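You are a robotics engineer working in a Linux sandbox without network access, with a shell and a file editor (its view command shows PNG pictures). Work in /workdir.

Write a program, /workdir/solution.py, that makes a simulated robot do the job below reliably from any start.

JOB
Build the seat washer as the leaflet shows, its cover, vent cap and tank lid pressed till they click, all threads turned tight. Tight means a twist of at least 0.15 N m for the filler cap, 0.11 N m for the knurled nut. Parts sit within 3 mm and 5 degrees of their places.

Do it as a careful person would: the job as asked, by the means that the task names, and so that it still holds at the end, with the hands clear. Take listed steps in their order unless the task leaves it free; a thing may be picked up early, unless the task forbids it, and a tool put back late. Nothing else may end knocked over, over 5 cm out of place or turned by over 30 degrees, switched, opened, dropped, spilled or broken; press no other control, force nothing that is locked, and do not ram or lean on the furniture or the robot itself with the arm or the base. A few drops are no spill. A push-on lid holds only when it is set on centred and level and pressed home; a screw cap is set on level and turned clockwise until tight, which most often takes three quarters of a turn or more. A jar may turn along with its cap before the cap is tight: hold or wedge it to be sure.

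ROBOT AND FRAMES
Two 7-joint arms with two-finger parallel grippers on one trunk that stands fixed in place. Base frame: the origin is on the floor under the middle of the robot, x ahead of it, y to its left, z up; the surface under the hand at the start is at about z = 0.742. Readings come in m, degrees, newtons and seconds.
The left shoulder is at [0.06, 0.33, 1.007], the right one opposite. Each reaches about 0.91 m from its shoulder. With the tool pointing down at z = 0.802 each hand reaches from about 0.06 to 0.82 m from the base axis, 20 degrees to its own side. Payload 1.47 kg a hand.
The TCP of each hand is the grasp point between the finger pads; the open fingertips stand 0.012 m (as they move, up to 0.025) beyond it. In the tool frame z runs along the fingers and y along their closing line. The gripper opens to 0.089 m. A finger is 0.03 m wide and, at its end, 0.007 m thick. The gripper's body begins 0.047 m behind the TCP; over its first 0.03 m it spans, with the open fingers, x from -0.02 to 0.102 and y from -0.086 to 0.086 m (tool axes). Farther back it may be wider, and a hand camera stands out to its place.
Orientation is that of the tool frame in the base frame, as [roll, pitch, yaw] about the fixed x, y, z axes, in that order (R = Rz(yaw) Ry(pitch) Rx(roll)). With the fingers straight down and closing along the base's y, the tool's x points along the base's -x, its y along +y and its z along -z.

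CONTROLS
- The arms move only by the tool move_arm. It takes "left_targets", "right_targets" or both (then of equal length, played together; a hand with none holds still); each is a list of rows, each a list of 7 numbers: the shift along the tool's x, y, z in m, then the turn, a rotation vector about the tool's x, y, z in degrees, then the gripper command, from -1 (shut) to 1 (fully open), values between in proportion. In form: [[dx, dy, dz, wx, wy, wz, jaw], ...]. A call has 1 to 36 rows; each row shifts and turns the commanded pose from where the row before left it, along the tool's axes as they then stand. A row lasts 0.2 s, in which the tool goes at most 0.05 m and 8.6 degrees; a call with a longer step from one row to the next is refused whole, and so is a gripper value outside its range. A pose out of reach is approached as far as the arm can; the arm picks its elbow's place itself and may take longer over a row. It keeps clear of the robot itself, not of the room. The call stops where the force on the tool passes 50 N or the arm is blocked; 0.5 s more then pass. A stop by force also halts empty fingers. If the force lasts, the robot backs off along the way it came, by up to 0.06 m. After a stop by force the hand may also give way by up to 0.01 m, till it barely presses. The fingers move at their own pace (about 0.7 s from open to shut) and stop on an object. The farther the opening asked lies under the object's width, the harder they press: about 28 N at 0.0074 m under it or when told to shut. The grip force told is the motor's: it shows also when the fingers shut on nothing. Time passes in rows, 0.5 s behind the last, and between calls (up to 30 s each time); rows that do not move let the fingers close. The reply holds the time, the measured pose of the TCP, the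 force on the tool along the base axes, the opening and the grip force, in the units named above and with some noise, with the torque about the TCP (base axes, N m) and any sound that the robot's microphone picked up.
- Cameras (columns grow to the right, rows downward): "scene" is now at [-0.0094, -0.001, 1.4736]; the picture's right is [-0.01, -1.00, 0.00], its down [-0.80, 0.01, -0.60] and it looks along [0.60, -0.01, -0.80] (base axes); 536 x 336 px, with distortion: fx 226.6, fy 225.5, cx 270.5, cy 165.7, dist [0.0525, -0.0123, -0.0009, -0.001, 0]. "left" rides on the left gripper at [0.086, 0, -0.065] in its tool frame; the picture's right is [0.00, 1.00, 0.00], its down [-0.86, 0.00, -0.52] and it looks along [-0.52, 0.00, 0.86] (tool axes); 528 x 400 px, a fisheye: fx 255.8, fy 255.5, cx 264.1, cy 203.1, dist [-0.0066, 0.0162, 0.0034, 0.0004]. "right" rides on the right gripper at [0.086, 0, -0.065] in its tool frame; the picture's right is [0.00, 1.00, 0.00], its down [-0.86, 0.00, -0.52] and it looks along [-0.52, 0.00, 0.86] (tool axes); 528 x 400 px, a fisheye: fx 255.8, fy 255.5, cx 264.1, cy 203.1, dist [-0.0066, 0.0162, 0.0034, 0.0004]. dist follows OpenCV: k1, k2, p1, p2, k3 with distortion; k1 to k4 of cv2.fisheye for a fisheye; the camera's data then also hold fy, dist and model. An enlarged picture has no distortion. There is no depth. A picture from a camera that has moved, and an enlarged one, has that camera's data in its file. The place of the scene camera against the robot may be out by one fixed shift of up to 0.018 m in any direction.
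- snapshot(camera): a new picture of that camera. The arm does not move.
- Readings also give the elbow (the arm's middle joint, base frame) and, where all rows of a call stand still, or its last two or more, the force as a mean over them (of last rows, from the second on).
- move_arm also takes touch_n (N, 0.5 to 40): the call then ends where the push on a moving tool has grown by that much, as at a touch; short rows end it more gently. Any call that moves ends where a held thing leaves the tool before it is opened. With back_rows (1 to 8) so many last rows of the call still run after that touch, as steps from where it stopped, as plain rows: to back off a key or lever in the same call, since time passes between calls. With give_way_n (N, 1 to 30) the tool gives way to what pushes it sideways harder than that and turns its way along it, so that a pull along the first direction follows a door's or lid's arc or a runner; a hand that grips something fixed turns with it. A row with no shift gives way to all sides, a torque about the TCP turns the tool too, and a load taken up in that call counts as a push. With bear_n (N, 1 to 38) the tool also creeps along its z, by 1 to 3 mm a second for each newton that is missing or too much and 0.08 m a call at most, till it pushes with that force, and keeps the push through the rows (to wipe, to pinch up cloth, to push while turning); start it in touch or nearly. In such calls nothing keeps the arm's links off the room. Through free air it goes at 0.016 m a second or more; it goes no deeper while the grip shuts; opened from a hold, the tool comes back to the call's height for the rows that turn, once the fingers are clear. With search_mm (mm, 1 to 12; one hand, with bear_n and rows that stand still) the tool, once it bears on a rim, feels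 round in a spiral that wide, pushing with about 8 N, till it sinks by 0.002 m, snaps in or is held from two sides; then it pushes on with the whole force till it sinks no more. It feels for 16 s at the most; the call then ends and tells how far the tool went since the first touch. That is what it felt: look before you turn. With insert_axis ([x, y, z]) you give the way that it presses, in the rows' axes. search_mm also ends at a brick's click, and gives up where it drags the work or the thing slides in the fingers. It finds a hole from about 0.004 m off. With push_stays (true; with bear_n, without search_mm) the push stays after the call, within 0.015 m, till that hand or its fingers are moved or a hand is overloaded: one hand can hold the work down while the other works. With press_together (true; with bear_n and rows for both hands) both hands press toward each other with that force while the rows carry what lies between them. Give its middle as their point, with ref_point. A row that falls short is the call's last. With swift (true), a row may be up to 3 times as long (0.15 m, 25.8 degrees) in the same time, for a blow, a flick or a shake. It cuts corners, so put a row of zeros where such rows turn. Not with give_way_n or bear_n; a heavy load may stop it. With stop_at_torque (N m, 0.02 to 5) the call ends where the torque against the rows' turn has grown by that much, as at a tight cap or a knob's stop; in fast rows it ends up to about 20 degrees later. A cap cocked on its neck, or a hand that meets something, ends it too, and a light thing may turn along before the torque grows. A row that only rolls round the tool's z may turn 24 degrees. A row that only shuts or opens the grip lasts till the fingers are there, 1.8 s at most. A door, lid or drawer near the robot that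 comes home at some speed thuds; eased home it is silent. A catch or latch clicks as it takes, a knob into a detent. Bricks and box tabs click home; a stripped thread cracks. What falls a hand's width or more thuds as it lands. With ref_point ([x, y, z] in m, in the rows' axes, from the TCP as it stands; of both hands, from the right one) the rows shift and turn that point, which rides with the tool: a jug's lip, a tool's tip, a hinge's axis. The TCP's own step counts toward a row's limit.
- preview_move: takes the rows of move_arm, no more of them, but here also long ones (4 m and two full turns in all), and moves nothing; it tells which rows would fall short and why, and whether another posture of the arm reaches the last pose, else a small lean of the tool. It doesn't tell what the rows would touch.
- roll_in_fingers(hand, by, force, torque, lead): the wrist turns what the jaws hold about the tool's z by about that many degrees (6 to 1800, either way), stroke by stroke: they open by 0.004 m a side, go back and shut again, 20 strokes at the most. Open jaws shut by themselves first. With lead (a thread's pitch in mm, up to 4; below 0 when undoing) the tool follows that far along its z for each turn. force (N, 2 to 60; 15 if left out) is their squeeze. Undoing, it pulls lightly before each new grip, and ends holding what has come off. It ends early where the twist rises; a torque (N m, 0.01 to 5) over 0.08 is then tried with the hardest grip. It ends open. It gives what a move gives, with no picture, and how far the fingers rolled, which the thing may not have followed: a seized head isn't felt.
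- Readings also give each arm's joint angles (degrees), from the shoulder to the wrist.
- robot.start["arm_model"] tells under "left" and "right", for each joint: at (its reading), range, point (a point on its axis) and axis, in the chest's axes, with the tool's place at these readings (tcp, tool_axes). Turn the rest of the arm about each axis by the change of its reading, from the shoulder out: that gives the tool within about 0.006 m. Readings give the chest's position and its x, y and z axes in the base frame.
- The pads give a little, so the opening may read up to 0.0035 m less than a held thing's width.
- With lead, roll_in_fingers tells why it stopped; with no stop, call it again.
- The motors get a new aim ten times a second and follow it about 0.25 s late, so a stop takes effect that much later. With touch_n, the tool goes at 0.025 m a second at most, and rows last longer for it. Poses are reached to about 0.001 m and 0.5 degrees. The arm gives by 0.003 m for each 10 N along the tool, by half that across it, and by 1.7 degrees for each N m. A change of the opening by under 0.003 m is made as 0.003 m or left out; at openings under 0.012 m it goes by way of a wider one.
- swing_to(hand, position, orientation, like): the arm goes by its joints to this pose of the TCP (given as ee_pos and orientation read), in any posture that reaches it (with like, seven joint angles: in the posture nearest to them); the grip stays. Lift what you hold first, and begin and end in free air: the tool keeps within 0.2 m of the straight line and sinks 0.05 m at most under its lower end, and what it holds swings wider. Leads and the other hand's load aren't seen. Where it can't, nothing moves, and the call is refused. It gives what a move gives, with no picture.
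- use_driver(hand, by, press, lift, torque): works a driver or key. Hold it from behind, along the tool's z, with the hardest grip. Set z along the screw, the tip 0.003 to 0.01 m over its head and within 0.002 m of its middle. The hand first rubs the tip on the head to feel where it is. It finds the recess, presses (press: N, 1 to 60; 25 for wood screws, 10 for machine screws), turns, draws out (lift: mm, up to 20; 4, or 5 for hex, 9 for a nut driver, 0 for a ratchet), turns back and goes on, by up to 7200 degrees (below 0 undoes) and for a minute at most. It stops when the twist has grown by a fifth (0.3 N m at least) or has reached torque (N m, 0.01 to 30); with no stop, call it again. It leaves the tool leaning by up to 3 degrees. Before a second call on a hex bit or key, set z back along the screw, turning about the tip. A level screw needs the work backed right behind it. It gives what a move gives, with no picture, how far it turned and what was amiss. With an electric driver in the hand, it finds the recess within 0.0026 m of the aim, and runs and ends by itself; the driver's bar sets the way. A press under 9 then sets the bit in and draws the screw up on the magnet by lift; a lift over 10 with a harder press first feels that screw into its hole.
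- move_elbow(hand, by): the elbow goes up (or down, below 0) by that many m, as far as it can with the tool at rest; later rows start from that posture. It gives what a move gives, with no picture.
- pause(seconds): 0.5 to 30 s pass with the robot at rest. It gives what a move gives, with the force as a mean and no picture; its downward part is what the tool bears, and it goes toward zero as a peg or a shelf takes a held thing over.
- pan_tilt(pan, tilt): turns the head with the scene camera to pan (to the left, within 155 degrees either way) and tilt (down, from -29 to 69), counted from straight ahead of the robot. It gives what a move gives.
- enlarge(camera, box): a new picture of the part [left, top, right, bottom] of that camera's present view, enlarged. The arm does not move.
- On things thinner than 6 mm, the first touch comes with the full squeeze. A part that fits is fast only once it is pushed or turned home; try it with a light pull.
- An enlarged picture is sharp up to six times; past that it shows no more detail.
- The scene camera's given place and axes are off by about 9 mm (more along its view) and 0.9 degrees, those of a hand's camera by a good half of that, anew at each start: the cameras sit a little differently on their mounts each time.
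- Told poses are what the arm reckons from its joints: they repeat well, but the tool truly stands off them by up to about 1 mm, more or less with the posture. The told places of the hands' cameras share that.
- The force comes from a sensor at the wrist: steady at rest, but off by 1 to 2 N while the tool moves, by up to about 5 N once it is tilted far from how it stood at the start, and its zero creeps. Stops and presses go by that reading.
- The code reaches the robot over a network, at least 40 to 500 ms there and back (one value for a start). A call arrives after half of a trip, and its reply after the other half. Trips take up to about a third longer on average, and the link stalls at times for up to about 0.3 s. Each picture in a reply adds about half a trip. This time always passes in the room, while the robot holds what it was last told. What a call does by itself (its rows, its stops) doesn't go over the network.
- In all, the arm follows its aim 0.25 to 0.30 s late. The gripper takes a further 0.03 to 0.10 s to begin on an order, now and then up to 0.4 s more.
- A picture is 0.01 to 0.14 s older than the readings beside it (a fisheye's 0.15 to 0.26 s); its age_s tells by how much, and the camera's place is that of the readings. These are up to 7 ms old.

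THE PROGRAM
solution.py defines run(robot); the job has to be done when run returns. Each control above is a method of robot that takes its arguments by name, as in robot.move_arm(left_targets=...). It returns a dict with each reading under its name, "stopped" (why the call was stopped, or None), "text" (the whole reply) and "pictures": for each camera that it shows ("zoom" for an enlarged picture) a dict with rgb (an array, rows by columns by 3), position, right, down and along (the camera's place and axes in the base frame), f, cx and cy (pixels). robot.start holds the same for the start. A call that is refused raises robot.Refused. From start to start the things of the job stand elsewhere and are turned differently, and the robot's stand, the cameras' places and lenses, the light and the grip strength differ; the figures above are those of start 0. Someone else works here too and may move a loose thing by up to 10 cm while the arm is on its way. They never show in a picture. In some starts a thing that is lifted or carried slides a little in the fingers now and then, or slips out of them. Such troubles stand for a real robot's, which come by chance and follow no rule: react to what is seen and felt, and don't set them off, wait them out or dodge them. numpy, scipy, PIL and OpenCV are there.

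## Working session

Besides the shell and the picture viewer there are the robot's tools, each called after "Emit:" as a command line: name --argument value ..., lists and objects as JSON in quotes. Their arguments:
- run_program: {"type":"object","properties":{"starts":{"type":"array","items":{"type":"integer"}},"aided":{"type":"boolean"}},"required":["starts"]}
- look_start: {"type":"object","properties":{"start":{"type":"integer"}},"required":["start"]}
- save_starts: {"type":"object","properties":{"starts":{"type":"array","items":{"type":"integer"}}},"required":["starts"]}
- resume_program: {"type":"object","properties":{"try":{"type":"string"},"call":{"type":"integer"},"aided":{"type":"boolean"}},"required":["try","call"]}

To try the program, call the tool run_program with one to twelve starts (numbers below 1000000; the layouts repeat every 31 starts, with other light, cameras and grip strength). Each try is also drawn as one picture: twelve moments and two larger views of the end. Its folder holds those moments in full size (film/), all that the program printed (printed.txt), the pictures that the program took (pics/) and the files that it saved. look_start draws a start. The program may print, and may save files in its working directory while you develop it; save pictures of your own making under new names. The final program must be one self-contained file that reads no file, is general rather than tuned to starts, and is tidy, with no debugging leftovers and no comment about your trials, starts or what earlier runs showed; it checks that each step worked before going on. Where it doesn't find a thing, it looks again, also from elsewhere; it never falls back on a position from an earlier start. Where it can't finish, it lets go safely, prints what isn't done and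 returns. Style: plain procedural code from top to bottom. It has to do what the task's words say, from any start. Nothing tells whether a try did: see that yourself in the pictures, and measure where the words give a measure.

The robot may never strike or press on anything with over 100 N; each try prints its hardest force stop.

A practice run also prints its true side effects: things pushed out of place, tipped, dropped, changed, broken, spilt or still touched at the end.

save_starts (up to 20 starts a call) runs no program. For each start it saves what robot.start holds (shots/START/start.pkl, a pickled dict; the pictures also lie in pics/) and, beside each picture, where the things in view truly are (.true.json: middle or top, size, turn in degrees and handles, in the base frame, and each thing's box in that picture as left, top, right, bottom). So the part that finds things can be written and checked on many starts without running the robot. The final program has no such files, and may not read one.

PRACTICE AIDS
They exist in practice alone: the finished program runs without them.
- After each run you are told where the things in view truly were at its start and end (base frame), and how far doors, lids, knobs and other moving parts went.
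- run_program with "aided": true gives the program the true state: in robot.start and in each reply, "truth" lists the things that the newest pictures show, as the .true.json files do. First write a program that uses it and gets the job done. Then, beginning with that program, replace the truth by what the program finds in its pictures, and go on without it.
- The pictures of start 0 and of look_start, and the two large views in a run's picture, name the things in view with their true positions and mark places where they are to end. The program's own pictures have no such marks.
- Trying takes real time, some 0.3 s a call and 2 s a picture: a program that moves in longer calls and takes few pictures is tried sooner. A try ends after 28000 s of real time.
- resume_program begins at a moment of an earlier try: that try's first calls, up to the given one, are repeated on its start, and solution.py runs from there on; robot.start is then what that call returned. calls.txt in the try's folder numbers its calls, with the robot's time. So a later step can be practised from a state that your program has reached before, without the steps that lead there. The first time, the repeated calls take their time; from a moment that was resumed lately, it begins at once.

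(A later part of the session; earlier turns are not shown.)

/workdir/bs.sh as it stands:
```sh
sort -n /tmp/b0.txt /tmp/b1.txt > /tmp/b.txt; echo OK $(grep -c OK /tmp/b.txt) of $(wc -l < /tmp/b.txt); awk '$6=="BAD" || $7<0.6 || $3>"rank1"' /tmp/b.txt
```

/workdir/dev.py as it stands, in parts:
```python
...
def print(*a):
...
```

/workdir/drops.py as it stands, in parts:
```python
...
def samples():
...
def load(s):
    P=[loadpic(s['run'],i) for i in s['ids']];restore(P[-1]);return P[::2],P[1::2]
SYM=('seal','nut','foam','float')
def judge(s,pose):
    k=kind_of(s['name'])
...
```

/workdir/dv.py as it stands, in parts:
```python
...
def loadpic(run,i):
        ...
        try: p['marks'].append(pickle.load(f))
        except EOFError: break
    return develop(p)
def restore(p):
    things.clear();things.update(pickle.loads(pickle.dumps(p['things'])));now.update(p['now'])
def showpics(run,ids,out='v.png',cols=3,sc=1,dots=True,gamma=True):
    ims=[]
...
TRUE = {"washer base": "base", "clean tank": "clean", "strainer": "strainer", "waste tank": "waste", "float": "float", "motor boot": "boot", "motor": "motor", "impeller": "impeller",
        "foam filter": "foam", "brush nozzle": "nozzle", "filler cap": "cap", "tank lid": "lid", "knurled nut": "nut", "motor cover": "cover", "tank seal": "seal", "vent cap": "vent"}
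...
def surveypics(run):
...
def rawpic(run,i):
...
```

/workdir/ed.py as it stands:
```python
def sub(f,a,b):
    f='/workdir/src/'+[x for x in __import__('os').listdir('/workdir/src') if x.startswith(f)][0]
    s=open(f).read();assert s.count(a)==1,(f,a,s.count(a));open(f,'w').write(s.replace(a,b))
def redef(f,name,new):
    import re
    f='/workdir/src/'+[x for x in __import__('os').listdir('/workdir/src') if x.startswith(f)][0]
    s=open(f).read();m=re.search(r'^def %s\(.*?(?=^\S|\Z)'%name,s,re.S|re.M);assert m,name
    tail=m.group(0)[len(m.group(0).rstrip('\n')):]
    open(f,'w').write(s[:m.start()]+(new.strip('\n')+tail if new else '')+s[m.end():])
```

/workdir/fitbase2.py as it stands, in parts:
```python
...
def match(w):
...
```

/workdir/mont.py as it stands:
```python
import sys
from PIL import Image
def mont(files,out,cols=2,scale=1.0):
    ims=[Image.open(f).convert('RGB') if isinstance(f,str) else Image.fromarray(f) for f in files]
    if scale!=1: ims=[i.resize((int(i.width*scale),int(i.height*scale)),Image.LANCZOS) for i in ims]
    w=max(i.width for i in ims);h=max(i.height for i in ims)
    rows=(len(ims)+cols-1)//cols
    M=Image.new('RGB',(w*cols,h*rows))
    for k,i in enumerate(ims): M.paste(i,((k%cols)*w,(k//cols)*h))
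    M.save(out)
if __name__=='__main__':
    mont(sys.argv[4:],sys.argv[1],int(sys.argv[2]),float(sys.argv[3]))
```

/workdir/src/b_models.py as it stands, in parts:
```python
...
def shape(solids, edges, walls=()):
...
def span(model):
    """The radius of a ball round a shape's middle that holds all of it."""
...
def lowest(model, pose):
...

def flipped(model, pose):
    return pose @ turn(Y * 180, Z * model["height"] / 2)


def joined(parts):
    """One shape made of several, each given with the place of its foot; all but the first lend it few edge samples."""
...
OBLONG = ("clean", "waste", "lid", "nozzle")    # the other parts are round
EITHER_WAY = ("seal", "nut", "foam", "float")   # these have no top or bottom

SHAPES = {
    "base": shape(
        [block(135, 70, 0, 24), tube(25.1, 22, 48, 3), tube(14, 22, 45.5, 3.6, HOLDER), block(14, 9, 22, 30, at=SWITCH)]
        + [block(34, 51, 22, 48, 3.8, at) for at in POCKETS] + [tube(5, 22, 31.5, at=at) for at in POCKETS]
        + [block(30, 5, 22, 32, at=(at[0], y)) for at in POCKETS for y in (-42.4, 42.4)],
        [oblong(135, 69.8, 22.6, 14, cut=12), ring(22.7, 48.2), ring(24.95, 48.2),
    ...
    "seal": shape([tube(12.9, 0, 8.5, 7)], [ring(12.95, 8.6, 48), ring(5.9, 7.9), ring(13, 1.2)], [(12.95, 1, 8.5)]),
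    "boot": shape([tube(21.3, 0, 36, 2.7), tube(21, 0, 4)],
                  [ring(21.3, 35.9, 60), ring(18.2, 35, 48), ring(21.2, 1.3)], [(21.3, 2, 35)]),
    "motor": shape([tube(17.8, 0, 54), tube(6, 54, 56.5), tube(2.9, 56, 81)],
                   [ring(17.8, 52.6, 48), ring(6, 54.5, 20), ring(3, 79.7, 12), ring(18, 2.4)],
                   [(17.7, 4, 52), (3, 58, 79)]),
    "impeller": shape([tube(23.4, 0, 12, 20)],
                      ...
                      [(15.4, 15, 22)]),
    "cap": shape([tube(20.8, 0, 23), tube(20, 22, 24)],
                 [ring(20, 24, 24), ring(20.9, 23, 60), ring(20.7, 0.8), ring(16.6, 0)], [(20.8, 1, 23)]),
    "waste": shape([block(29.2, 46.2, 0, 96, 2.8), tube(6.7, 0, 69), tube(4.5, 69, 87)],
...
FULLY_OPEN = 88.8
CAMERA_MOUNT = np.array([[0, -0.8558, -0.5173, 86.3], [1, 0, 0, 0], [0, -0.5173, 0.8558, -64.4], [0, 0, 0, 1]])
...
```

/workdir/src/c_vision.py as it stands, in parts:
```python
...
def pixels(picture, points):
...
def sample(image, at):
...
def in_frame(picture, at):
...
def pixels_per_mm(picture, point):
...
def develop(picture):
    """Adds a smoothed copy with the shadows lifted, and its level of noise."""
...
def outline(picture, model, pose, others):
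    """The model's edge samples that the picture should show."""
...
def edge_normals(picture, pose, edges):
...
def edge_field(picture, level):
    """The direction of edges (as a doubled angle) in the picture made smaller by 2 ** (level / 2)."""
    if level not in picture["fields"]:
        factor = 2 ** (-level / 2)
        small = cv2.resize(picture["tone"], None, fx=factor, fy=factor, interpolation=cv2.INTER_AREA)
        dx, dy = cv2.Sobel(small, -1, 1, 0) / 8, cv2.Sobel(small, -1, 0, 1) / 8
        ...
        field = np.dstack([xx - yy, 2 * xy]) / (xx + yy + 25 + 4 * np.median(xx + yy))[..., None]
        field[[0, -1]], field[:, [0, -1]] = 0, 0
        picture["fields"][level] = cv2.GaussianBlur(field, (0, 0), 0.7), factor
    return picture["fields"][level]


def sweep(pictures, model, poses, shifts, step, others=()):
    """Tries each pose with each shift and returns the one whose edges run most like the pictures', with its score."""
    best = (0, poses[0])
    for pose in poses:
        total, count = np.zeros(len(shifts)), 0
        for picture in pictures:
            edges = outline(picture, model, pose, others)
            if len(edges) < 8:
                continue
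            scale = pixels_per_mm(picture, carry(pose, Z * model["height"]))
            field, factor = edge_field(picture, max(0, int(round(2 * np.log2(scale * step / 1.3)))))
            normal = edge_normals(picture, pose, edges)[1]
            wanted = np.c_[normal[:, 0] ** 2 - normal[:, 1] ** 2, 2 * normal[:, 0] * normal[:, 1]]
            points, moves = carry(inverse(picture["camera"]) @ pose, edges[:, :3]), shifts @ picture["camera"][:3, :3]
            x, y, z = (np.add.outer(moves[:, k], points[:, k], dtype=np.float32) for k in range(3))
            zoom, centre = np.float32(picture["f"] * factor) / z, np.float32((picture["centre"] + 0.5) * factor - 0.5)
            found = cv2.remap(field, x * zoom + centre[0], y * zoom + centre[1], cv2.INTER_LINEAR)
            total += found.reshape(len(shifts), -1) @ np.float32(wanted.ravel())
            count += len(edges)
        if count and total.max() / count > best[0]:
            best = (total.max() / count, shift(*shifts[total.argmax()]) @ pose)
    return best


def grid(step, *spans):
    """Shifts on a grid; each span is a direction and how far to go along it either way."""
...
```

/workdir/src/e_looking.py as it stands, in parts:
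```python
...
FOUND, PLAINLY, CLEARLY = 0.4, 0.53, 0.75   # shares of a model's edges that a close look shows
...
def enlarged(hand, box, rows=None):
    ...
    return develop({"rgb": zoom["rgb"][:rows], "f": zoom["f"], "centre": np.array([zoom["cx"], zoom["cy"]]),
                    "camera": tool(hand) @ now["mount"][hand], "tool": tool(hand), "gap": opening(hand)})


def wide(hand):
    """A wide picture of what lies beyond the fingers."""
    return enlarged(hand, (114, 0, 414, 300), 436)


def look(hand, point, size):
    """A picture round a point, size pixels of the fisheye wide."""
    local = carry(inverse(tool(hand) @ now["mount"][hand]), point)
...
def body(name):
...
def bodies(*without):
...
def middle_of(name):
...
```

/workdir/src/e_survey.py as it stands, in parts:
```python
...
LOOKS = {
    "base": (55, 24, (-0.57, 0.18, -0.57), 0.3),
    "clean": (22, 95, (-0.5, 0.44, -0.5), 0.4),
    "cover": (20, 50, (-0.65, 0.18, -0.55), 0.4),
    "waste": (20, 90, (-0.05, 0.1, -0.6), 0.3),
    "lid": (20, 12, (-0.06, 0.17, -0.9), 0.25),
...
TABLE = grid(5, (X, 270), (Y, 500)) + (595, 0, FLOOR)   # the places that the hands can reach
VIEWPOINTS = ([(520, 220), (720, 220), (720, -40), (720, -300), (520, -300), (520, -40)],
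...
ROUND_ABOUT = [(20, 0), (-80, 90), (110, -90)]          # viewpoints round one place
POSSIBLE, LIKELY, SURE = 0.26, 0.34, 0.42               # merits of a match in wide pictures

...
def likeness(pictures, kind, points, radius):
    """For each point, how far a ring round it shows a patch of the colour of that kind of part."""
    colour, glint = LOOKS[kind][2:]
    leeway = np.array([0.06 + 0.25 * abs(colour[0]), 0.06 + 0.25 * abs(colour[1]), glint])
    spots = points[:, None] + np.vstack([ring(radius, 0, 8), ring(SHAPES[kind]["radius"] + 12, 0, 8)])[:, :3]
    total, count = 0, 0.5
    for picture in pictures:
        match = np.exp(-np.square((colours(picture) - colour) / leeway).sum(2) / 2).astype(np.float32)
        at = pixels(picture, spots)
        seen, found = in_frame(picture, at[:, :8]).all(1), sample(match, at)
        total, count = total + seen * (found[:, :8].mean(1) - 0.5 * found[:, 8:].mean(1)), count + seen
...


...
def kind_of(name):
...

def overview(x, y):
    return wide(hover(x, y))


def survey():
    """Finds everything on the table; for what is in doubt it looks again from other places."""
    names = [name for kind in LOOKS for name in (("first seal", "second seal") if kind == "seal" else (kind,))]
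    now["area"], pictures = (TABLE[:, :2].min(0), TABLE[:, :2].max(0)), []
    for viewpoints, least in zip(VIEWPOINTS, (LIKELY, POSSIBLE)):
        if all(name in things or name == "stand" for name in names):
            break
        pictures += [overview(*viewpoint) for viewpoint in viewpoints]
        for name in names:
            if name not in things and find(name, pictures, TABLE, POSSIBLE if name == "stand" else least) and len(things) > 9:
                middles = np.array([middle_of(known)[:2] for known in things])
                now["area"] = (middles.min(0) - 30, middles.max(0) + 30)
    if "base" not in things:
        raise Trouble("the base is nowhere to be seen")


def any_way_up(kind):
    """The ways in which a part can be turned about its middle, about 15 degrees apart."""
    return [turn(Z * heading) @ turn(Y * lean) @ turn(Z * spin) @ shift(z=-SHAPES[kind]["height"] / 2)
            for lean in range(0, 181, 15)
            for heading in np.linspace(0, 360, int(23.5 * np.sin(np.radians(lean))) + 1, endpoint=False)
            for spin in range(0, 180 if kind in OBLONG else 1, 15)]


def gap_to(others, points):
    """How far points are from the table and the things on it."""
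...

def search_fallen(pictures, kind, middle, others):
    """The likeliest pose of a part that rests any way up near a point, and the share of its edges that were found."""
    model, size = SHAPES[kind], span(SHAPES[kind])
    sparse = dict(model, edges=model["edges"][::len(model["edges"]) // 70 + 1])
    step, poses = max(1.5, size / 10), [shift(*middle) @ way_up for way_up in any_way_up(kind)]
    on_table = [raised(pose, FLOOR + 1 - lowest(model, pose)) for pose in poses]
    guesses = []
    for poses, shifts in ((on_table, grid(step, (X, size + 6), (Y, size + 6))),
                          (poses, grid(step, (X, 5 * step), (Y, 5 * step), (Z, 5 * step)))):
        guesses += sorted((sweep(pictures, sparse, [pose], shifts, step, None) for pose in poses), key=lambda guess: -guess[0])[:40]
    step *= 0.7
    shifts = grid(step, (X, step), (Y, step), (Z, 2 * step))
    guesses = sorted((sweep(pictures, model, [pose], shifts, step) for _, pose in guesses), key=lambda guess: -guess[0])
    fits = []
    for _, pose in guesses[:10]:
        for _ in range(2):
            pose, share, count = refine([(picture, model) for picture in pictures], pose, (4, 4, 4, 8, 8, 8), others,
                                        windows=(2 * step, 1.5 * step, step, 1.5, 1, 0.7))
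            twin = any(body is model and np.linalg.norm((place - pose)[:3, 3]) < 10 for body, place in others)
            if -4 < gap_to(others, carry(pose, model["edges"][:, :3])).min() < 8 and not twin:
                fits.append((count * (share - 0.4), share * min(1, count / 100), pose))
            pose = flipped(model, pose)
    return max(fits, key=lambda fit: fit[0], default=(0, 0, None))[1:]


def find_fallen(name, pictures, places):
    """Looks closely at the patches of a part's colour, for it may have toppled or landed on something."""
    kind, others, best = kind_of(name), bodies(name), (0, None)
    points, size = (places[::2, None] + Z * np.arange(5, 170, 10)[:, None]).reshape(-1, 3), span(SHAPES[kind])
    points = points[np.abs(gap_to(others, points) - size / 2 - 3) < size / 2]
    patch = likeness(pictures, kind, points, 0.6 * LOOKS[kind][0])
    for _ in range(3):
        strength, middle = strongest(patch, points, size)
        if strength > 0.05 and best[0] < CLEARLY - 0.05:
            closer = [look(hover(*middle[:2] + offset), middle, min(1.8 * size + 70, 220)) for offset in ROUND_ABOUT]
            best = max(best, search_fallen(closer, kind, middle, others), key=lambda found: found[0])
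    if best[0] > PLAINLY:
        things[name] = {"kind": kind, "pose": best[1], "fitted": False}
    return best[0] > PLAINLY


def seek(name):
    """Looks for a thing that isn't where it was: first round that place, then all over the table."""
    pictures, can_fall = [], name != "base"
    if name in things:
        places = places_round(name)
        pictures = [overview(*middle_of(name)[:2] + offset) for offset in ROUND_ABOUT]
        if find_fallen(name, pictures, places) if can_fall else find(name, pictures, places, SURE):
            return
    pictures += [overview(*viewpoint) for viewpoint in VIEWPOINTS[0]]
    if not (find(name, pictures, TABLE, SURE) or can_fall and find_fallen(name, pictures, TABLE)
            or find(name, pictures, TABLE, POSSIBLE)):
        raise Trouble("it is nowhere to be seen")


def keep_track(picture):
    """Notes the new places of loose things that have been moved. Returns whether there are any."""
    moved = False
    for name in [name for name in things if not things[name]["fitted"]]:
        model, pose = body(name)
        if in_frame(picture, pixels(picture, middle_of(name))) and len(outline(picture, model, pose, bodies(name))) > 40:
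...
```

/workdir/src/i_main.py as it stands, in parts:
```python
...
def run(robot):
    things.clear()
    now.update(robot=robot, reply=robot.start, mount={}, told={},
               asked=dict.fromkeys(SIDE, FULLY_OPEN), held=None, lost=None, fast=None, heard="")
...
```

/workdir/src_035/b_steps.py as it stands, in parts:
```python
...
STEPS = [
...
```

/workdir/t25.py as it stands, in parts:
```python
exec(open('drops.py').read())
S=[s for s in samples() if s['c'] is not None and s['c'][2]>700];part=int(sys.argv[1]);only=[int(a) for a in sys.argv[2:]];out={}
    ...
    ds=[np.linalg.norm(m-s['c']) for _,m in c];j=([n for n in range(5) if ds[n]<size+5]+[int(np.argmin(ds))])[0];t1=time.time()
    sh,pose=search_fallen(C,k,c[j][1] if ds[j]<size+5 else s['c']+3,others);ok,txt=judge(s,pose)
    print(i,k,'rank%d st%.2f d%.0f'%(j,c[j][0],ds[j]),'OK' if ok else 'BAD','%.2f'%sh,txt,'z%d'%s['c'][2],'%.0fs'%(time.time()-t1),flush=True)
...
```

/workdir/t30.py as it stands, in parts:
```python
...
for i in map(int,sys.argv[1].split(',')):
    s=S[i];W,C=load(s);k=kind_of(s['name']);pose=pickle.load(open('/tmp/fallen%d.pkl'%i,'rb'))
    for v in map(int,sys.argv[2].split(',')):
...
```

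```bash
cd /workdir; export OMP_NUM_THREADS=1; cat > e43.py <<'E'
from ed import *
sub('b_m','''shape([tube(17.8, 0, 54), tube(6, 54, 56.5), tube(2.9, 56, 81)],
                   [ring(17.8, 52.6, 48), ring(6, 54.5, 20), ring(3, 79.7, 12), ring(18, 2.4)],
                   [(17.7, 4, 52), (3, 58, 79)]),''','''shape([tube(16, 0, 2), tube(17.8, 1.9, 54), tube(6, 54, 56.5), tube(2.9, 56, 81)],
                   [ring(17.8, 52.6, 48), ring(6, 54.5, 20), ring(3, 79.7, 12), ring(17.85, 8, 48), ring(18, 2.1), ring(16, 0, 24)],
                   [(17.8, 2, 8), (17.7, 8, 52), (3, 58, 79)]),''')
sub('b_m','''shape([tube(21.3, 0, 36, 2.7), tube(21, 0, 4)],
                  [ring(21.3, 35.9, 60), ring(18.2, 35, 48), ring(21.2, 1.3)]''','''shape([tube(21.3, 1.3, 36, 2.7), tube(19.7, 0, 4)],
                  [ring(21.3, 35.9, 60), ring(18.2, 35, 48), ring(21.2, 1.3, 48)]''')
redef('e_s','search_fallen','''
def search_fallen(pictures, kind, middle, others):
    """The likeliest pose of a part that rests any way up near a point, and the share of its edges that were found."""
    model, size = SHAPES[kind], span(SHAPES[kind])
    step, poses = max(1.5, size / 10), [shift(*middle) @ way_up for way_up in any_way_up(kind)]
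    on_table = [raised(pose, FLOOR + 1 - lowest(model, pose)) for pose in poses]
    guesses = (best_few(pictures, model, on_table, grid(step, (X, size + 6), (Y, size + 6)), step, 20)
               + best_few(pictures, model, poses, grid(step, (X, 5 * step), (Y, 5 * step), (Z, 5 * step)), step, 20))
    step, fits = 0.7 * step, []
    nudges = [np.eye(4)] + [turn(sign * 5 * axis, Z * model["height"] / 2) for sign in (1, -1) for axis in (X, Y, Z)]
    shifts = grid(step, (X, step), (Y, step), (Z, 2 * step))
    guesses = [sweep(pictures, model, [pose @ nudge for nudge in nudges], shifts, step)[1] for pose in guesses]
    for pose in best_few(pictures, model, guesses, shifts, step, 10):
        for _ in range(2):
            pose, share, count = refine([(picture, model) for picture in pictures], pose, (4, 4, 4, 8, 8, 8), others,
                                        windows=(2 * step, 1.5 * step, step, 1.5, 1, 0.7))
            twin = any(body is model and np.linalg.norm((place - pose)[:3, 3]) < 10 for body, place in others)
            if -7 < gap_to(others, carry(pose, model["edges"][:, :3])).min() < 8 and not twin:
                fits.append((count * (share - 0.4), share * min(1, count / 100), pose))
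            pose = flipped(model, pose)
    return max(fits, key=lambda fit: fit[0], default=(0, 0, None))[1:]
''')
sub('e_s','''def search_fallen(''','''def best_few(pictures, model, poses, shifts, step, count):
    """The poses that match best, each at its best shift; the more edges a pose shows, the more its match tells."""
    model = dict(model, edges=model["edges"][::len(model["edges"]) // 120 + 1])
    matches = [sweep(pictures, model, [pose], shifts, step) for pose in poses]
    matches.sort(key=lambda match: -match[0] * np.sqrt(len(outline(pictures[0], model, match[1], ()))))
    return [pose for _, pose in matches[:count]]


def search_fallen(''')
E
python3 e43.py; L="1 2 9 14 33 35 45 46 52 56 59 62 63 64 72 76 79 30 32 53 60 73 75"; (python3 t25.py 0 $L > /tmp/b0.txt 2>&1 &) ; timeout 575 python3 t25.py 1 $L > /tmp/b1.txt 2>&1; sleep 3; sort -n /tmp/b[01].txt
```

```text
1 clean rank0 st0.58 d4 OK 0.72 d1 t108/107 z818 109s
2 waste rank0 st0.45 d16 BAD 0.79 d2 t81/99 z786 95s
9 boot rank0 st0.36 d11 BAD 0.00 none z792 16s
14 motor rank0 st0.61 d49 BAD 0.29 d67 t26/90 z760 22s
30 cap rank0 st0.69 d15 OK 0.60 d3 t87/90 z763 15s
32 lid rank2 st0.16 d15 OK 0.66 d2 t47/47 z805 80s
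33 clean rank0 st0.44 d15 BAD 0.32 d21 t49/92 z788 96s
35 clean rank0 st0.71 d29 OK 0.82 d2 t90/90 z769 104s
45 motor rank1 st0.57 d28 OK 0.71 d3 t89/90 z760 20s
46 clean rank0 st0.73 d18 BAD 0.74 d5 t92/90 z788 112s
52 motor rank0 st0.70 d39 OK 0.74 d2 t90/90 z760 17s
53 impeller rank0 st0.58 d9 OK 0.54 d1 t3/0 z748 11s
56 waste rank1 st0.35 d44 BAD 0.70 d10 t78/0 z838 95s
59 nozzle rank1 st0.64 d7 BAD 0.36 d30 t75/0 z786 100s
60 motor rank0 st0.63 d16 OK 0.79 d3 t60/61 z800 22s
62 cap rank0 st0.26 d11 BAD 0.65 d1 t48/132 z789 16s
63 lid rank0 st0.49 d18 BAD 0.49 d29 t172/26 z799 81s
64 cover rank0 st0.67 d12 OK 0.78 d2 t90/90 z771 25s
73 boot rank0 st0.31 d12 OK 0.64 d2 t92/91 z763 18s
75 strainer rank1 st0.66 d2 OK 0.56 d2 t177/180 z753 15s
```

```bash
cd /workdir; export OMP_NUM_THREADS=1; cat > e44.py <<'E'
from ed import *
redef('c_','sweep','''
def sweep(pictures, model, poses, shifts, step, others=()):
    """Tries each pose with each shift and returns the one whose edges run most like the pictures', with its score."""
    best = (0, poses[0])
    for pose in poses:
        total, count = np.zeros(len(shifts)), 1
        for picture in pictures:
            edges = outline(picture, model, pose, others)
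            if len(edges) < 8:
                continue
            cell = step * pixels_per_mm(picture, carry(pose, Z * model["height"]))
            field, factor = edge_field(picture, max(0, int(round(2 * np.log2(cell / 1.3)))))
            at, normal = edge_normals(picture, pose, edges)
            apart = np.unique(np.round(at / cell / 1.5) @ (1, 4096), return_index=True)[1]
            wanted = np.c_[normal[:, 0] ** 2 - normal[:, 1] ** 2, 2 * normal[:, 0] * normal[:, 1]][apart]
            points, moves = carry(inverse(picture["camera"]) @ pose, edges[apart, :3]), shifts @ picture["camera"][:3, :3]
            x, y, z = (np.add.outer(moves[:, k], points[:, k], dtype=np.float32) for k in range(3))
            zoom, centre = np.float32(picture["f"] * factor) / z, np.float32((picture["centre"] + 0.5) * factor - 0.5)
            found = cv2.remap(field, x * zoom + centre[0], y * zoom + centre[1], cv2.INTER_LINEAR)
            total += found.reshape(len(shifts), -1) @ np.float32(wanted.ravel())
            count += len(apart)
        if total.max() / np.sqrt(count) > best[0]:
            best = (total.max() / np.sqrt(count), shift(*shifts[total.argmax()]) @ pose)
    return best
''')
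redef('e_s','best_few','''
def best_few(pictures, model, poses, shifts, step, count):
    """The poses that match best, each at its best shift."""
    matches = sorted((sweep(pictures, model, [pose], shifts, step) for pose in poses), key=lambda match: -match[0])
    return [pose for _, pose in matches[:count]]
''')
redef('e_s','any_way_up','''
def any_way_up(kind):
    """The ways in which a part can be turned about its middle, about 15 degrees apart."""
    return [turn(Z * heading) @ turn(Y * lean) @ turn(Z * spin) @ shift(z=-SHAPES[kind]["height"] / 2)
            for lean in range(0, 91 if kind in EITHER_WAY else 181, 15)
            for heading in np.linspace(0, 360, int(23.5 * np.sin(np.radians(lean))) + 1, endpoint=False)
            for spin in range(0, 180 if kind in OBLONG else 1, 30 if lean % 180 else 15)]
''')
sub('e_s','''    guesses = [sweep(pictures, model, [pose @ nudge for nudge in nudges], shifts, step)[1] for pose in guesses]
    for pose in best_few(pictures, model, guesses, shifts, step, 10):
''','''    guesses = [sweep(pictures, model, [pose @ nudge for nudge in nudges], shifts, step) for pose in guesses]
    for _, pose in sorted(guesses, key=lambda guess: -guess[0])[:10]:
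''')
E
python3 e44.py; L="1 2 9 14 33 35 45 46 52 56 59 62 63 64 72 76 79 30 32 53 60 73 75"; (python3 t25.py 0 $L > /tmp/b0.txt 2>&1 &) ; timeout 575 python3 t25.py 1 $L > /tmp/b1.txt 2>&1; sleep 3; sort -n /tmp/b[01].txt
```

```text
72 clean rank0 st0.69 d2 BAD 0.11 d119 t145/90 z819 115s
1 clean rank0 st0.58 d4 OK 0.73 d1 t108/107 z818 71s
2 waste rank0 st0.45 d16 BAD 0.75 d1 t81/99 z786 66s
9 boot rank0 st0.36 d11 BAD 0.31 d54 t2/65 z792 16s
14 motor rank0 st0.61 d49 OK 0.82 d3 t89/90 z760 19s
30 cap rank0 st0.69 d15 OK 0.60 d3 t87/90 z763 15s
32 lid rank2 st0.16 d15 OK 0.66 d2 t47/47 z805 40s
33 clean rank0 st0.44 d15 OK 0.80 d2 t93/92 z788 47s
35 clean rank0 st0.71 d29 OK 0.83 d2 t90/90 z769 52s
45 motor rank1 st0.57 d28 OK 0.71 d2 t89/90 z760 17s
46 clean rank0 st0.73 d18 BAD 0.74 d5 t92/90 z788 59s
52 motor rank0 st0.70 d39 OK 0.76 d2 t90/90 z760 17s
53 impeller rank0 st0.58 d9 OK 0.55 d1 t3/0 z748 12s
56 waste rank1 st0.35 d44 OK 0.89 d2 t0/0 z838 51s
59 nozzle rank1 st0.64 d7 OK 0.71 d2 t1/0 z786 46s
60 motor rank0 st0.63 d16 OK 0.79 d3 t60/61 z800 19s
62 cap rank0 st0.26 d11 BAD 0.66 d1 t48/132 z789 15s
63 lid rank0 st0.49 d18 BAD 0.49 d16 t3/26 z799 41s
64 cover rank0 st0.67 d12 OK 0.78 d2 t90/90 z771 20s
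73 boot rank0 st0.31 d12 OK 0.57 d2 t88/91 z763 16s
75 strainer rank1 st0.66 d2 BAD 0.53 d2 t170/180 z753 14s
76 motor rank0 st0.67 d29 BAD 0.36 d19 t137/83 z764 34s
79 strainer rank0 st0.62 d7 OK 0.69 d2 t73/72 z756 15s
```

```bash
cd /workdir; export OMP_NUM_THREADS=1; cat > e45.py <<'E'
from ed import *
sub('b_m','''shape([tube(20.8, 0, 23), tube(20, 22, 24)],
                 [ring(20, 24, 24), ring(20.9, 23, 60), ring(20.7, 0.8), ring(16.6, 0)], [(20.8, 1, 23)]),''','''shape([tube(20.8, 0.8, 23), tube(20, 0, 24)],
                 [ring(20, 24, 24), ring(20.9, 23, 60), ring(20.7, 0.8, 60), ring(20, 0, 24), ring(16.6, 0)], [(20.8, 1, 23)]),''')
sub('c_','''        field[[0, -1]], field[:, [0, -1]] = 0, 0
''','''        field[[0, -1]], field[:, [0, -1]] = 0, 0
        if "gate" in picture:
            field *= cv2.dilate(cv2.resize(picture["gate"], field.shape[1::-1], interpolation=cv2.INTER_AREA), None)[..., None]
''')
sub('c_','''    """The direction of edges (as a doubled angle) in the picture made smaller by 2 ** (level / 2)."""''',
'''    """The direction of edges (as a doubled angle) in the picture made smaller by 2 ** (level / 2).

    If the picture has a gate, only edges beside it count.
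    """''')
redef('e_s','colours','''
def mat_colour(picture):
    """The logarithms of the mat's colour; it is the warmest of the pale surfaces."""
    spots = np.log(cv2.GaussianBlur(picture["rgb"].astype(np.float32), (0, 0), 1.0) + 8)[::5, ::5].reshape(-1, 3)
    pale = spots[(np.ptp(spots, axis=1) < 0.5) & (spots[:, 1] > np.percentile(spots[:, 1], 90) - 0.5)]
    warmth = pale[:, 1] - pale[:, 2]
    return np.median(pale[warmth >= np.percentile(warmth, 70)], 0)


def colours(picture):
    """The picture's colours measured against the mat."""
    if "colours" not in picture:
        tone = np.log(cv2.GaussianBlur(picture["rgb"].astype(np.float32), (0, 0), 1.0) + 8) - picture["mat"]
        picture["colours"] = np.dstack([tone[..., 0] - tone[..., 1], tone[..., 2] - tone[..., 1], tone.mean(2)])
    return picture["colours"]


def colour_match(picture, kind, tolerance=(1, 1, 1)):
    """For each pixel, how near its colour is to that of a kind of part."""
    colour, glint = LOOKS[kind][2:]
    leeway = np.array([0.06 + 0.25 * abs(colour[0]), 0.06 + 0.25 * abs(colour[1]), glint]) * tolerance
    return np.exp(-np.square((colours(picture) - colour) / leeway).sum(2) / 2).astype(np.float32)
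''')
sub('e_s','''    colour, glint = LOOKS[kind][2:]
    leeway = np.array([0.06 + 0.25 * abs(colour[0]), 0.06 + 0.25 * abs(colour[1]), glint])
    spots''','''    spots''')
sub('e_s','''        match = np.exp(-np.square((colours(picture) - colour) / leeway).sum(2) / 2).astype(np.float32)
        at = pixels(picture, spots)
        seen, found = in_frame(picture, at[:, :8]).all(1), sample(match, at)''','''        at = pixels(picture, spots)
        seen, found = in_frame(picture, at[:, :8]).all(1), sample(colour_match(picture, kind), at)''')
sub('e_s','''    model, size = SHAPES[kind], span(SHAPES[kind])
    step, poses''','''    model, size = SHAPES[kind], span(SHAPES[kind])
    pictures = [dict(picture, gate=colour_match(picture, kind, (1.7, 1.7, 3))) for picture in pictures]
    step, poses''')
# the mat's colour comes from wide pictures
sub('e_l','''"tool": tool(hand), "gap": opening(hand)})''','''"tool": tool(hand), "gap": opening(hand),
                    "mat": now["mat"].get(hand)})''')
redef('e_l','wide','''
def wide(hand):
    """A wide picture of what lies beyond the fingers. It also tells how the mat looks to that camera."""
    picture = enlarged(hand, (114, 0, 414, 300), 436)
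    picture["mat"] = now["mat"][hand] = mat_colour(picture)
    return picture
''')
sub('i_','mount={}, told={},','mount={}, mat={}, told={},')
E
python3 e45.py; python3 - <<'E'
s=open('dv.py').read()
s=s.replace("        except EOFError: break\n    return develop(p)","        except EOFError: break\n    if p.get('mat') is None:\n        try: p['mat']=mat_colour(p)\n        except Exception: pass\n    return develop(p)")
open('dv.py','w').write(s)
s=open('drops.py').read()
s=s.replace("restore(P[-1]);return","restore(P[-1])\n    for w,c in zip(P[::2],P[1::2]): c['mat']=w['mat']\n    return")
open('drops.py','w').write(s)
E
L="1 2 9 14 33 35 45 46 52 56 59 62 63 64 72 76 79 30 32 53 60 73 75"; (python3 t25.py 0 $L > /tmp/b0.txt 2>&1 &) ; timeout 575 python3 t25.py 1 $L > /tmp/b1.txt 2>&1; sleep 60; sort -n /tmp/b[01].txt
```

```text
1 clean rank0 st0.58 d4 OK 0.73 d1 t108/107 z818 55s
2 waste rank0 st0.45 d16 OK 0.86 d2 t98/99 z786 48s
9 boot rank0 st0.36 d11 OK 0.55 d2 t66/65 z792 17s
14 motor rank0 st0.61 d49 OK 0.82 d3 t89/90 z760 21s
30 cap rank0 st0.69 d15 OK 0.51 d3 t90/90 z763 16s
32 lid rank2 st0.16 d15 OK 0.66 d2 t47/47 z805 41s
33 clean rank0 st0.44 d15 OK 0.81 d2 t93/92 z788 49s
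35 clean rank0 st0.71 d29 OK 0.82 d2 t90/90 z769 53s
45 motor rank1 st0.57 d28 OK 0.70 d2 t89/90 z760 17s
46 clean rank0 st0.73 d18 BAD 0.72 d5 t92/90 z788 54s
52 motor rank0 st0.70 d39 OK 0.76 d2 t90/90 z760 17s
53 impeller rank0 st0.58 d9 OK 0.54 d1 t3/0 z748 13s
56 waste rank1 st0.35 d44 OK 0.89 d2 t0/0 z838 51s
59 nozzle rank1 st0.64 d7 OK 0.73 d2 t1/0 z786 51s
60 motor rank0 st0.63 d16 OK 0.63 d1 t64/61 z800 19s
62 cap rank0 st0.26 d11 BAD 0.64 d1 t48/132 z789 16s
63 lid rank0 st0.49 d18 BAD 0.74 d14 t149/26 z799 40s
64 cover rank0 st0.67 d12 OK 0.78 d2 t90/90 z771 21s
72 clean rank0 st0.69 d2 OK 0.59 d4 t92/90 z819 54s
73 boot rank0 st0.31 d12 OK 0.58 d2 t88/91 z763 16s
75 strainer rank1 st0.66 d2 OK 0.55 d3 t179/180 z753 15s
76 motor rank0 st0.67 d29 OK 0.72 d2 t83/83 z764 18s
79 strainer rank0 st0.62 d7 OK 0.69 d2 t73/72 z756 14s
```

```bash
cd /workdir; export OMP_NUM_THREADS=1; cat > e46.py <<'E'
from ed import *
redef('e_s','search_fallen','''
def search_fallen(pictures, kind, middle, others):
    """The likeliest pose of a part that rests any way up near a point, and the share of its edges that were found."""
    model, size = SHAPES[kind], span(SHAPES[kind])
    pictures = [dict(picture, gate=colour_match(picture, kind, (1.7, 1.7, 3))) for picture in pictures]
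    step, poses = max(1.5, size / 10), [shift(*middle) @ way_up for way_up in any_way_up(kind)]
    on_table = [raised(pose, FLOOR + 1 - lowest(model, pose)) for pose in poses]
    guesses = (best_few(pictures, model, on_table, grid(step, (X, size + 6), (Y, size + 6)), step, 20)
               + best_few(pictures, model, poses, grid(step, (X, 5 * step), (Y, 5 * step), (Z, 5 * step)), step, 20))
    step, fits = 0.7 * step, []
    nudges = [np.eye(4)] + [turn(sign * 5 * axis, Z * model["height"] / 2) for sign in (1, -1) for axis in (X, Y, Z)]
    shifts = grid(step, (X, step), (Y, step), (Z, 2 * step))
    guesses = [sweep(pictures, model, [pose @ nudge for nudge in nudges], shifts, step) for pose in guesses]
    for _, pose in sorted(guesses, key=lambda guess: -guess[0])[:10]:
        pose, share, count = either_way(pictures, kind, pose, others, (2 * step, 1.5 * step, step, 1.5, 1, 0.7))
        twin = any(body is model and np.linalg.norm((place - pose)[:3, 3]) < 10 for body, place in others)
        if -7 < gap_to(others, carry(pose, model["edges"][:, :3])).min() < 8 and not twin:
            fits.append((count * (share - 0.25), share * min(1, count / 100), pose))
    return max(fits, key=lambda fit: fit[0], default=(0, 0, None))[1:]
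''')
sub('e_s','''def search_fallen(''','''def either_way(pictures, kind, pose, others, windows):
    """Fits a part near a pose, and also turned over; the better fit shows more edges than chance would."""
    model, fits = SHAPES[kind], []
    for _ in range(2):
        fits.append(refine([(picture, model) for picture in pictures], pose, (4, 4, 4, 8, 8, 8), others, windows=windows))
        pose = fits[0][0] @ turn(Y * 180, Z * TURNING_POINTS.get(kind, model["height"] / 2))
    if kind in EITHER_WAY:
        return min(fits, key=lambda fit: lean_of(fit[0]))
    return max(fits, key=lambda fit: fit[2] * (fit[1] - 0.2))


def search_fallen(''')
sub('b_m','''def flipped(model, pose):
    return pose @ turn(Y * 180, Z * model["height"] / 2)


''','')
sub('b_m','''# these have no top or bottom
''','''# these have no top or bottom
TURNING_POINTS = {"motor": 27, "clean": 47, "lid": 9.5}   # the middle of the bulk, where that isn't half way up
''')
redef('e_s','hover','''
def hover(hand, x, y):
    """Takes a hand's camera high over a place on the table."""
    pose = pointing(0, 14)
    pose[:3, 3] = (np.clip(x, 440, 740), y, FLOOR + 358) - pose[:3, :3] @ CAMERA_MOUNT[:3, 3]
    take_turn(hand)
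    swing(hand, leaned(hand, pose))
    grip(hand, FULLY_OPEN)
''')
redef('e_s','overview','''
def overview(x, y):
    hand = "left" if y > 90 else "right"
    hover(hand, x, y)
    return wide(hand)


def views_round(point, size=None):
    """Pictures of a point from three sides, wide ones unless a size is given."""
    hand, pictures = "left" if point[1] > 0 else "right", []
    for offset in ROUND_ABOUT:
        hover(hand, *point[:2] + offset)
        pictures.append(look(hand, point, size) if size else wide(hand))
    return pictures
''')
redef('e_s','survey','''
def survey():
    """Finds everything on the table; for what is in doubt it looks again from other places, and then closely."""
    names = [name for kind in LOOKS for name in (("first seal", "second seal") if kind == "seal" else (kind,))]
    now["area"], pictures = (TABLE[:, :2].min(0), TABLE[:, :2].max(0)), []
    for viewpoints in VIEWPOINTS:
        if all(name in things or name == "stand" for name in names):
            break
        pictures += [overview(*viewpoint) for viewpoint in viewpoints]
        for name in names:
            if name not in things and find(name, pictures, TABLE, POSSIBLE if name == "stand" else LIKELY):
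                note_area()
    if not ("base" in things or find("base", pictures, TABLE, POSSIBLE)):
        raise Trouble("the base is nowhere to be seen")
    for step in STEPS:
        if step.name not in things and find_fallen(step.name, pictures, TABLE):
            note_area()


def note_area():
    """Once most things are known, notes the area over which they are spread."""
    if len(things) > 9:
        middles = np.array([middle_of(name)[:2] for name in things])
        now["area"] = (middles.min(0) - 30, middles.max(0) + 30)
''')
redef('e_s','find_fallen','''
def find_fallen(name, pictures, places):
    """Looks closely at the patches of a part's colour, for it may have toppled or landed on something."""
    kind, others, best = kind_of(name), bodies(name), (0, None)
    points, size = (places[::2, None] + Z * np.arange(5, 170, 10)[:, None]).reshape(-1, 3), span(SHAPES[kind])
    points = points[np.abs(gap_to(others, points) - size / 2 - 3) < size / 2]
    patch = likeness(pictures, kind, points, 0.6 * LOOKS[kind][0])
    middles = [middle for strength, middle in (strongest(patch, points, size) for _ in range(5)) if strength > 0.05]
    if name in things and places is not TABLE:
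        middles.insert(2, middle_of(name))
    for middle in middles:
        if best[0] < CLEARLY - 0.1:
            closer = views_round(middle, min(2.2 * size + 70, 220))
            best = max(best, search_fallen(closer, kind, middle, others), key=lambda found: found[0])
    if best[0] > PLAINLY - 0.05:
        things[name] = {"kind": kind, "pose": best[1], "fitted": False}
    return best[0] > PLAINLY - 0.05
''')
redef('e_s','seek','''
def seek(name):
    """Looks for a thing that isn't where it was: first round that place, then all over the table."""
    pictures, can_fall = [], name != "base"
    if name in things:
        places, pictures = places_round(name), views_round(middle_of(name))
        keep_track(pictures[0], name)
        if find_fallen(name, pictures, places) if can_fall else find(name, pictures, places, SURE):
            return
    pictures += [overview(*viewpoint) for viewpoint in VIEWPOINTS[0]]
    if not (can_fall and find_fallen(name, pictures, TABLE) or find(name, pictures, TABLE, POSSIBLE)):
        raise Trouble("it is nowhere to be seen")
''')
sub('e_s','def keep_track(picture):','def keep_track(picture, but=None):')
sub('e_s','if not things[name]["fitted"]]:\n        model, pose = body(name)','if not things[name]["fitted"] and name != but]:\n        model, pose = body(name)')
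sub('e_s','0.26, 0.34, 0.42','0.26, 0.38, 0.42')
E
python3 e46.py; cat > t8.py <<'E'
exec(open('dv.py').read())
R=sorted(os.path.basename(f) for f in glob.glob('runs/03[456]*')+glob.glob('runs/026*') if f[-8:]!='_start37')
if sys.argv[1] in '01': R=R[int(sys.argv[1])::2]
else: R=sys.argv[1:]
_search=search
def search(P,k,*a):
    m,pose=_search(P,k,*a);M[k]=min(M.get(k,1),m);return m,pose
def find_fallen(name,*a): out.append('LEFT:%s %.2f'%(name,M[kind_of(name)]))
for s in R:
    P,T=surveypics(s);t0=time.time()
    P=[develop(dict(p,rgb=p['rgb'][:436])) for p in P];it=iter(P+P)
    overview=lambda *a:next(it)
    things.clear();out=[];M={};survey()
    for n,th in things.items():
            k=th['kind'];pose=th['pose']
            c=[t for t in T if TRUE[t['name']]==k]
            e=''
            if c:
                t=min(c,key=lambda t:np.linalg.norm(np.array(t['centre'])*1000-middle_of(n)));d=np.linalg.norm(np.array(t['centre'][:2])*1000-middle_of(n)[:2])
                if d>6:e+=' D%.0f'%d
                if k in('base','clean','waste','lid','nozzle'):
                    a=wrap(bearing(pose[:3,0])-t['yaw']) if k=='base' else wrap(2*(bearing(pose[:3,0])-t['yaw']))/2
                    if abs(a)>3.5:e+=' A%.0f'%a
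                if k=='cover' and t['tilt']>45 and abs(wrap(bearing(pose[:3,2])-t['yaw']))>4:e+=' ax%.0f/%.0f'%(bearing(pose[:3,2]),t['yaw'])
            if e or M[k]<.43:out.append('%s:%.2f%s'%(k[:5],M[k],e))
    t1=time.time();mv=[bool(keep_track(p)) for p in P[2:4]]
    print(s,'%.0fs'%(t1-t0),len(things),' '.join(out),'MOVED' if any(mv) else '',flush=True)
    pickle.dump((things,now['area']),open('/tmp/found_%s.pkl'%s,'wb'))
E
(python3 t8.py 0 > /tmp/s0.txt 2>&1 &) ; timeout 575 python3 t8.py 1 > /tmp/s1.txt 2>&1; sort /tmp/s[01].txt
```

```text
026_start0 26s 18  
026_start1 24s 18  
026_start10 23s 18  
026_start11 23s 18  
026_start2 26s 18  
026_start3 25s 18  
026_start4 26s 18  
026_start5 22s 18  
026_start6 25s 18 cover:0.65 ax-91/179 
026_start7 26s 18  
026_start8 24s 18 stand:0.30 
026_start9 31s 18 base:0.42 
034_start1 23s 18  
034_start2 33s 18 boot:0.41 motor:0.41 
034_start4 22s 18  
034_start5 23s 18  
034_start6 25s 18 cover:0.65 ax-91/179 
034_start7 27s 18 cover:0.43 ax-155/25 
034_start8 25s 18 stand:0.31 
034_start9 34s 18 base:0.43 
035_start10 21s 18  
035_start11 24s 18  
035_start12 28s 18  
035_start13 26s 18  
035_start14 24s 18 stand:0.30 
035_start31 22s 18  
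035_start32 24s 18  
035_start34 23s 18  
035_start36 26s 18 seal:0.35 motor:0.43 seal:0.35 
035_start39 30s 18 stand:0.31 cap:0.36 
035_start40 30s 18 stand:0.40 
036_start15 33s 18  
036_start62 24s 18 seal:0.36 seal:0.36 
036_start63 24s 18  
036_start64 30s 18 boot:0.41 
036_start66 25s 18  
036_start68 23s 18 cover:0.59 ax-91/179 
036_start69 28s 18 clean:0.41 cover:0.47 ax-155/25 
036_start71 26s 18  
036_start73 33s 18 base:0.43 cap:0.36 
036_start74 25s 18  
```

```bash
cd /workdir; export OMP_NUM_THREADS=1
(python3 t25.py 0 > /tmp/b0.txt 2>&1 &) ; python3 t25.py 1 > /tmp/b1.txt 2>&1; sleep 100; sh bs.sh
```

```text
Still running in the background as job /tmp/bash_jobs.1000/a6a34f786e4a (pid 9136).
```

```bash
cd /workdir; sh bs.sh
```

```text
OK 82 of 85
9 boot rank0 st0.36 d11 OK 0.55 d2 t66/65 z792 15s
10 cap rank2 st0.25 d12 OK 0.70 d2 t179/180 z752 16s
13 strainer rank2 st0.49 d56 OK 0.75 d4 t73/72 z756 11s
15 nozzle rank2 st0.67 d22 OK 0.78 d2 t75/75 z763 49s
20 cap rank2 st0.20 d17 OK 0.64 d2 t180/180 z754 17s
28 waste rank0 st0.43 d74 BAD 0.55 d2 t85/95 z778 52s
30 cap rank0 st0.69 d15 OK 0.51 d3 t90/90 z763 15s
32 lid rank2 st0.16 d15 OK 0.67 d2 t47/47 z805 39s
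38 motor rank2 st0.45 d7 OK 0.82 d0 t0/0 z782 20s
46 clean rank0 st0.73 d18 BAD 0.73 d5 t92/90 z788 58s
53 impeller rank0 st0.58 d9 OK 0.54 d1 t3/0 z748 13s
62 cap rank0 st0.26 d11 OK 0.58 d1 t133/132 z789 16s
63 lid rank0 st0.49 d18 OK 0.59 d2 t25/26 z799 38s
67 waste rank0 st0.46 d53 OK 0.57 d1 t89/90 z771 48s
68 motor rank4 st0.44 d28 OK 0.75 d1 t1/0 z782 21s
72 clean rank0 st0.69 d2 BAD 0.44 d18 t91/90 z819 47s
73 boot rank0 st0.31 d12 OK 0.58 d2 t88/91 z763 17s
75 strainer rank1 st0.66 d2 OK 0.55 d3 t179/180 z753 14s
82 cap rank0 st0.73 d11 OK 0.59 d1 t92/90 z763 15s
```

```bash
cd /workdir; export OMP_NUM_THREADS=1; cat > e47.py <<'E'
from ed import *
sub('e_s','''def find_fallen(''','''def rested(model, pose):
    """The pose of a part that is near the table, set down on it."""
    if lowest(model, pose) > FLOOR + 7:
        return pose
    if lean_of(pose) < 6:
        return levelled(raised(pose, FLOOR - pose[2, 3]))
    return raised(pose, FLOOR - lowest(model, pose))


def find_fallen(''')
sub('e_s','"pose": best[1], "fitted": False}','"pose": rested(SHAPES[kind], best[1]), "fitted": False}')
E
python3 e47.py; cat > t34.py <<'E'
exec(open('drops.py').read())
S=[s for s in samples() if s['c'] is not None and s['c'][2]>700];part=int(sys.argv[1]);only=[int(a) for a in sys.argv[2:]]
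for i,s in list(enumerate(S))[part::2]:
    if only and i not in only: continue
    pose=pickle.load(open('/tmp/fallen%d.pkl'%i,'rb'));name=s['name'];k=kind_of(name)
    if i in(28,72): continue
    restore(rawpic(s['run'],s['ids'][-1]));pose=rested(SHAPES[k],pose);things[name]['pose']=pose
    if lean_of(pose)<1 and pose[2,3]<743: continue
    step=[x for x in STEPS if x.name==name][0]
    for d in STEPS[:STEPS.index(step)]:
        things.setdefault(d.name,dict(kind=kind_of(d.name)));things[d.name].update(pose=place_of(d),fitted=True)
    for n in list(things):
        if n not in(name,'base') and n!=step.parent and clearance(name,pose,[body(n)])<-4: del things[n]
    t=time.time();out=[]
    for _ in range(4):
        try: plan,final=plan_step(step)
        except Trouble: out.append('NONE');break
        out.append('%s%.0f'%('' if plan.name==name else plan.name+':',plan.cost)+('' if final else '>%.0f'%lean_of(plan.goal)))
        if final: break
        things[plan.name]['pose']=plan.goal
    else: out.append('LOOP')
    print(i,k,'t%.0f'%lean_of(pose),'low%.0f'%(lowest(SHAPES[k],pose)-FLOOR),pose[:2,3].round(),' '.join(out),'%.0fs'%(time.time()-t),flush=True)
E
(python3 t34.py 0 > /tmp/p0.txt 2>&1 &) ; timeout 560 python3 t34.py 1 > /tmp/p1.txt 2>&1; sleep 10; sort -k2,2 -k1n /tmp/p[01].txt
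```

```text
9 boot t66 low25 [538. -53.] 20>0 14 1s
73 boot t88 low0 [604. 265.] clean:32>0 32>0 15 7s
10 cap t179 low0 [526. 308.] 26>90 18 1s
20 cap t180 low0 [731. 111.] 30>90 18 2s
30 cap t90 low0 [679. 209.] 29 0s
62 cap t133 low25 [697. 148.] NONE 7s
82 cap t92 low0 [721. 129.] NONE 0s
1 clean t108 low35 [597. 109.] NONE 5s
33 clean t93 low0 [755. 107.] NONE 4s
35 clean t90 low0 [494. 346.] 87 5s
46 clean t92 low0 [651. 355.] 21 0s
83 clean t90 low0 [ 847. -161.] 33>0 10 8s
16 cover t110 low30 [ 512. -132.] 20>90 20 1s
64 cover t90 low0 [502. -33.] 29 0s
74 cover t90 low0 [447. 187.] 18 0s
4 float t90 low0 [ 431. -147.] 16>0 9 1s
11 float t90 low0 [ 512. -277.] NONE 2s
25 float t90 low22 [ 680. -149.] NONE 2s
43 float t89 low0 [ 602. -254.] NONE 3s
55 float t87 low0 [ 750. -327.] NONE 2s
31 foam t42 low24 [ 626. -202.] 28>0 17 2s
41 foam t18 low24 [ 647. -130.] 32 1s
26 impeller t4 low23 [692. -59.] NONE 14s
44 impeller t131 low26 [649. 107.] NONE 12s
70 impeller t88 low0 [560. 102.] 23 0s
32 lid t47 low27 [ 632. -191.] NONE 1s
63 lid t25 low29 [690. -14.] NONE 27s
14 motor t89 low0 [ 490. -118.] cover:31>0 31>0 12 9s
45 motor t89 low0 [529. 335.] 31>0 13 3s
52 motor t90 low0 [642. 118.] 24>0 17 1s
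60 motor t64 low26 [648. 111.] 28 0s
76 motor t83 low0 [556. 105.] NONE 3s
15 nozzle t75 low0 [479. -42.] NONE 1s
42 nozzle t77 low0 [ 756. -115.] NONE 0s
5 nut t91 low0 [534. 188.] NONE 5s
66 nut t73 low0 [596. 129.] NONE 3s
18 seal t2 low24 [ 703. -123.] 32>0 29 5s
37 seal t1 low50 [669.  87.] 28 1s
13 strainer t73 low0 [743. -58.] 37 2s
19 strainer t72 low0 [567. -39.] 28 0s
51 strainer t177 low0 [531. -43.] 19>90 31 2s
75 strainer t179 low0 [708. 285.] 15>90 25 3s
79 strainer t73 low0 [568. 134.] 26 0s
2 waste t98 low0 [702.  21.] NONE 2s
56 waste t0 low48 [733. -54.] NONE 14s
67 waste t89 low0 [ 880. -233.] 26 0s
```

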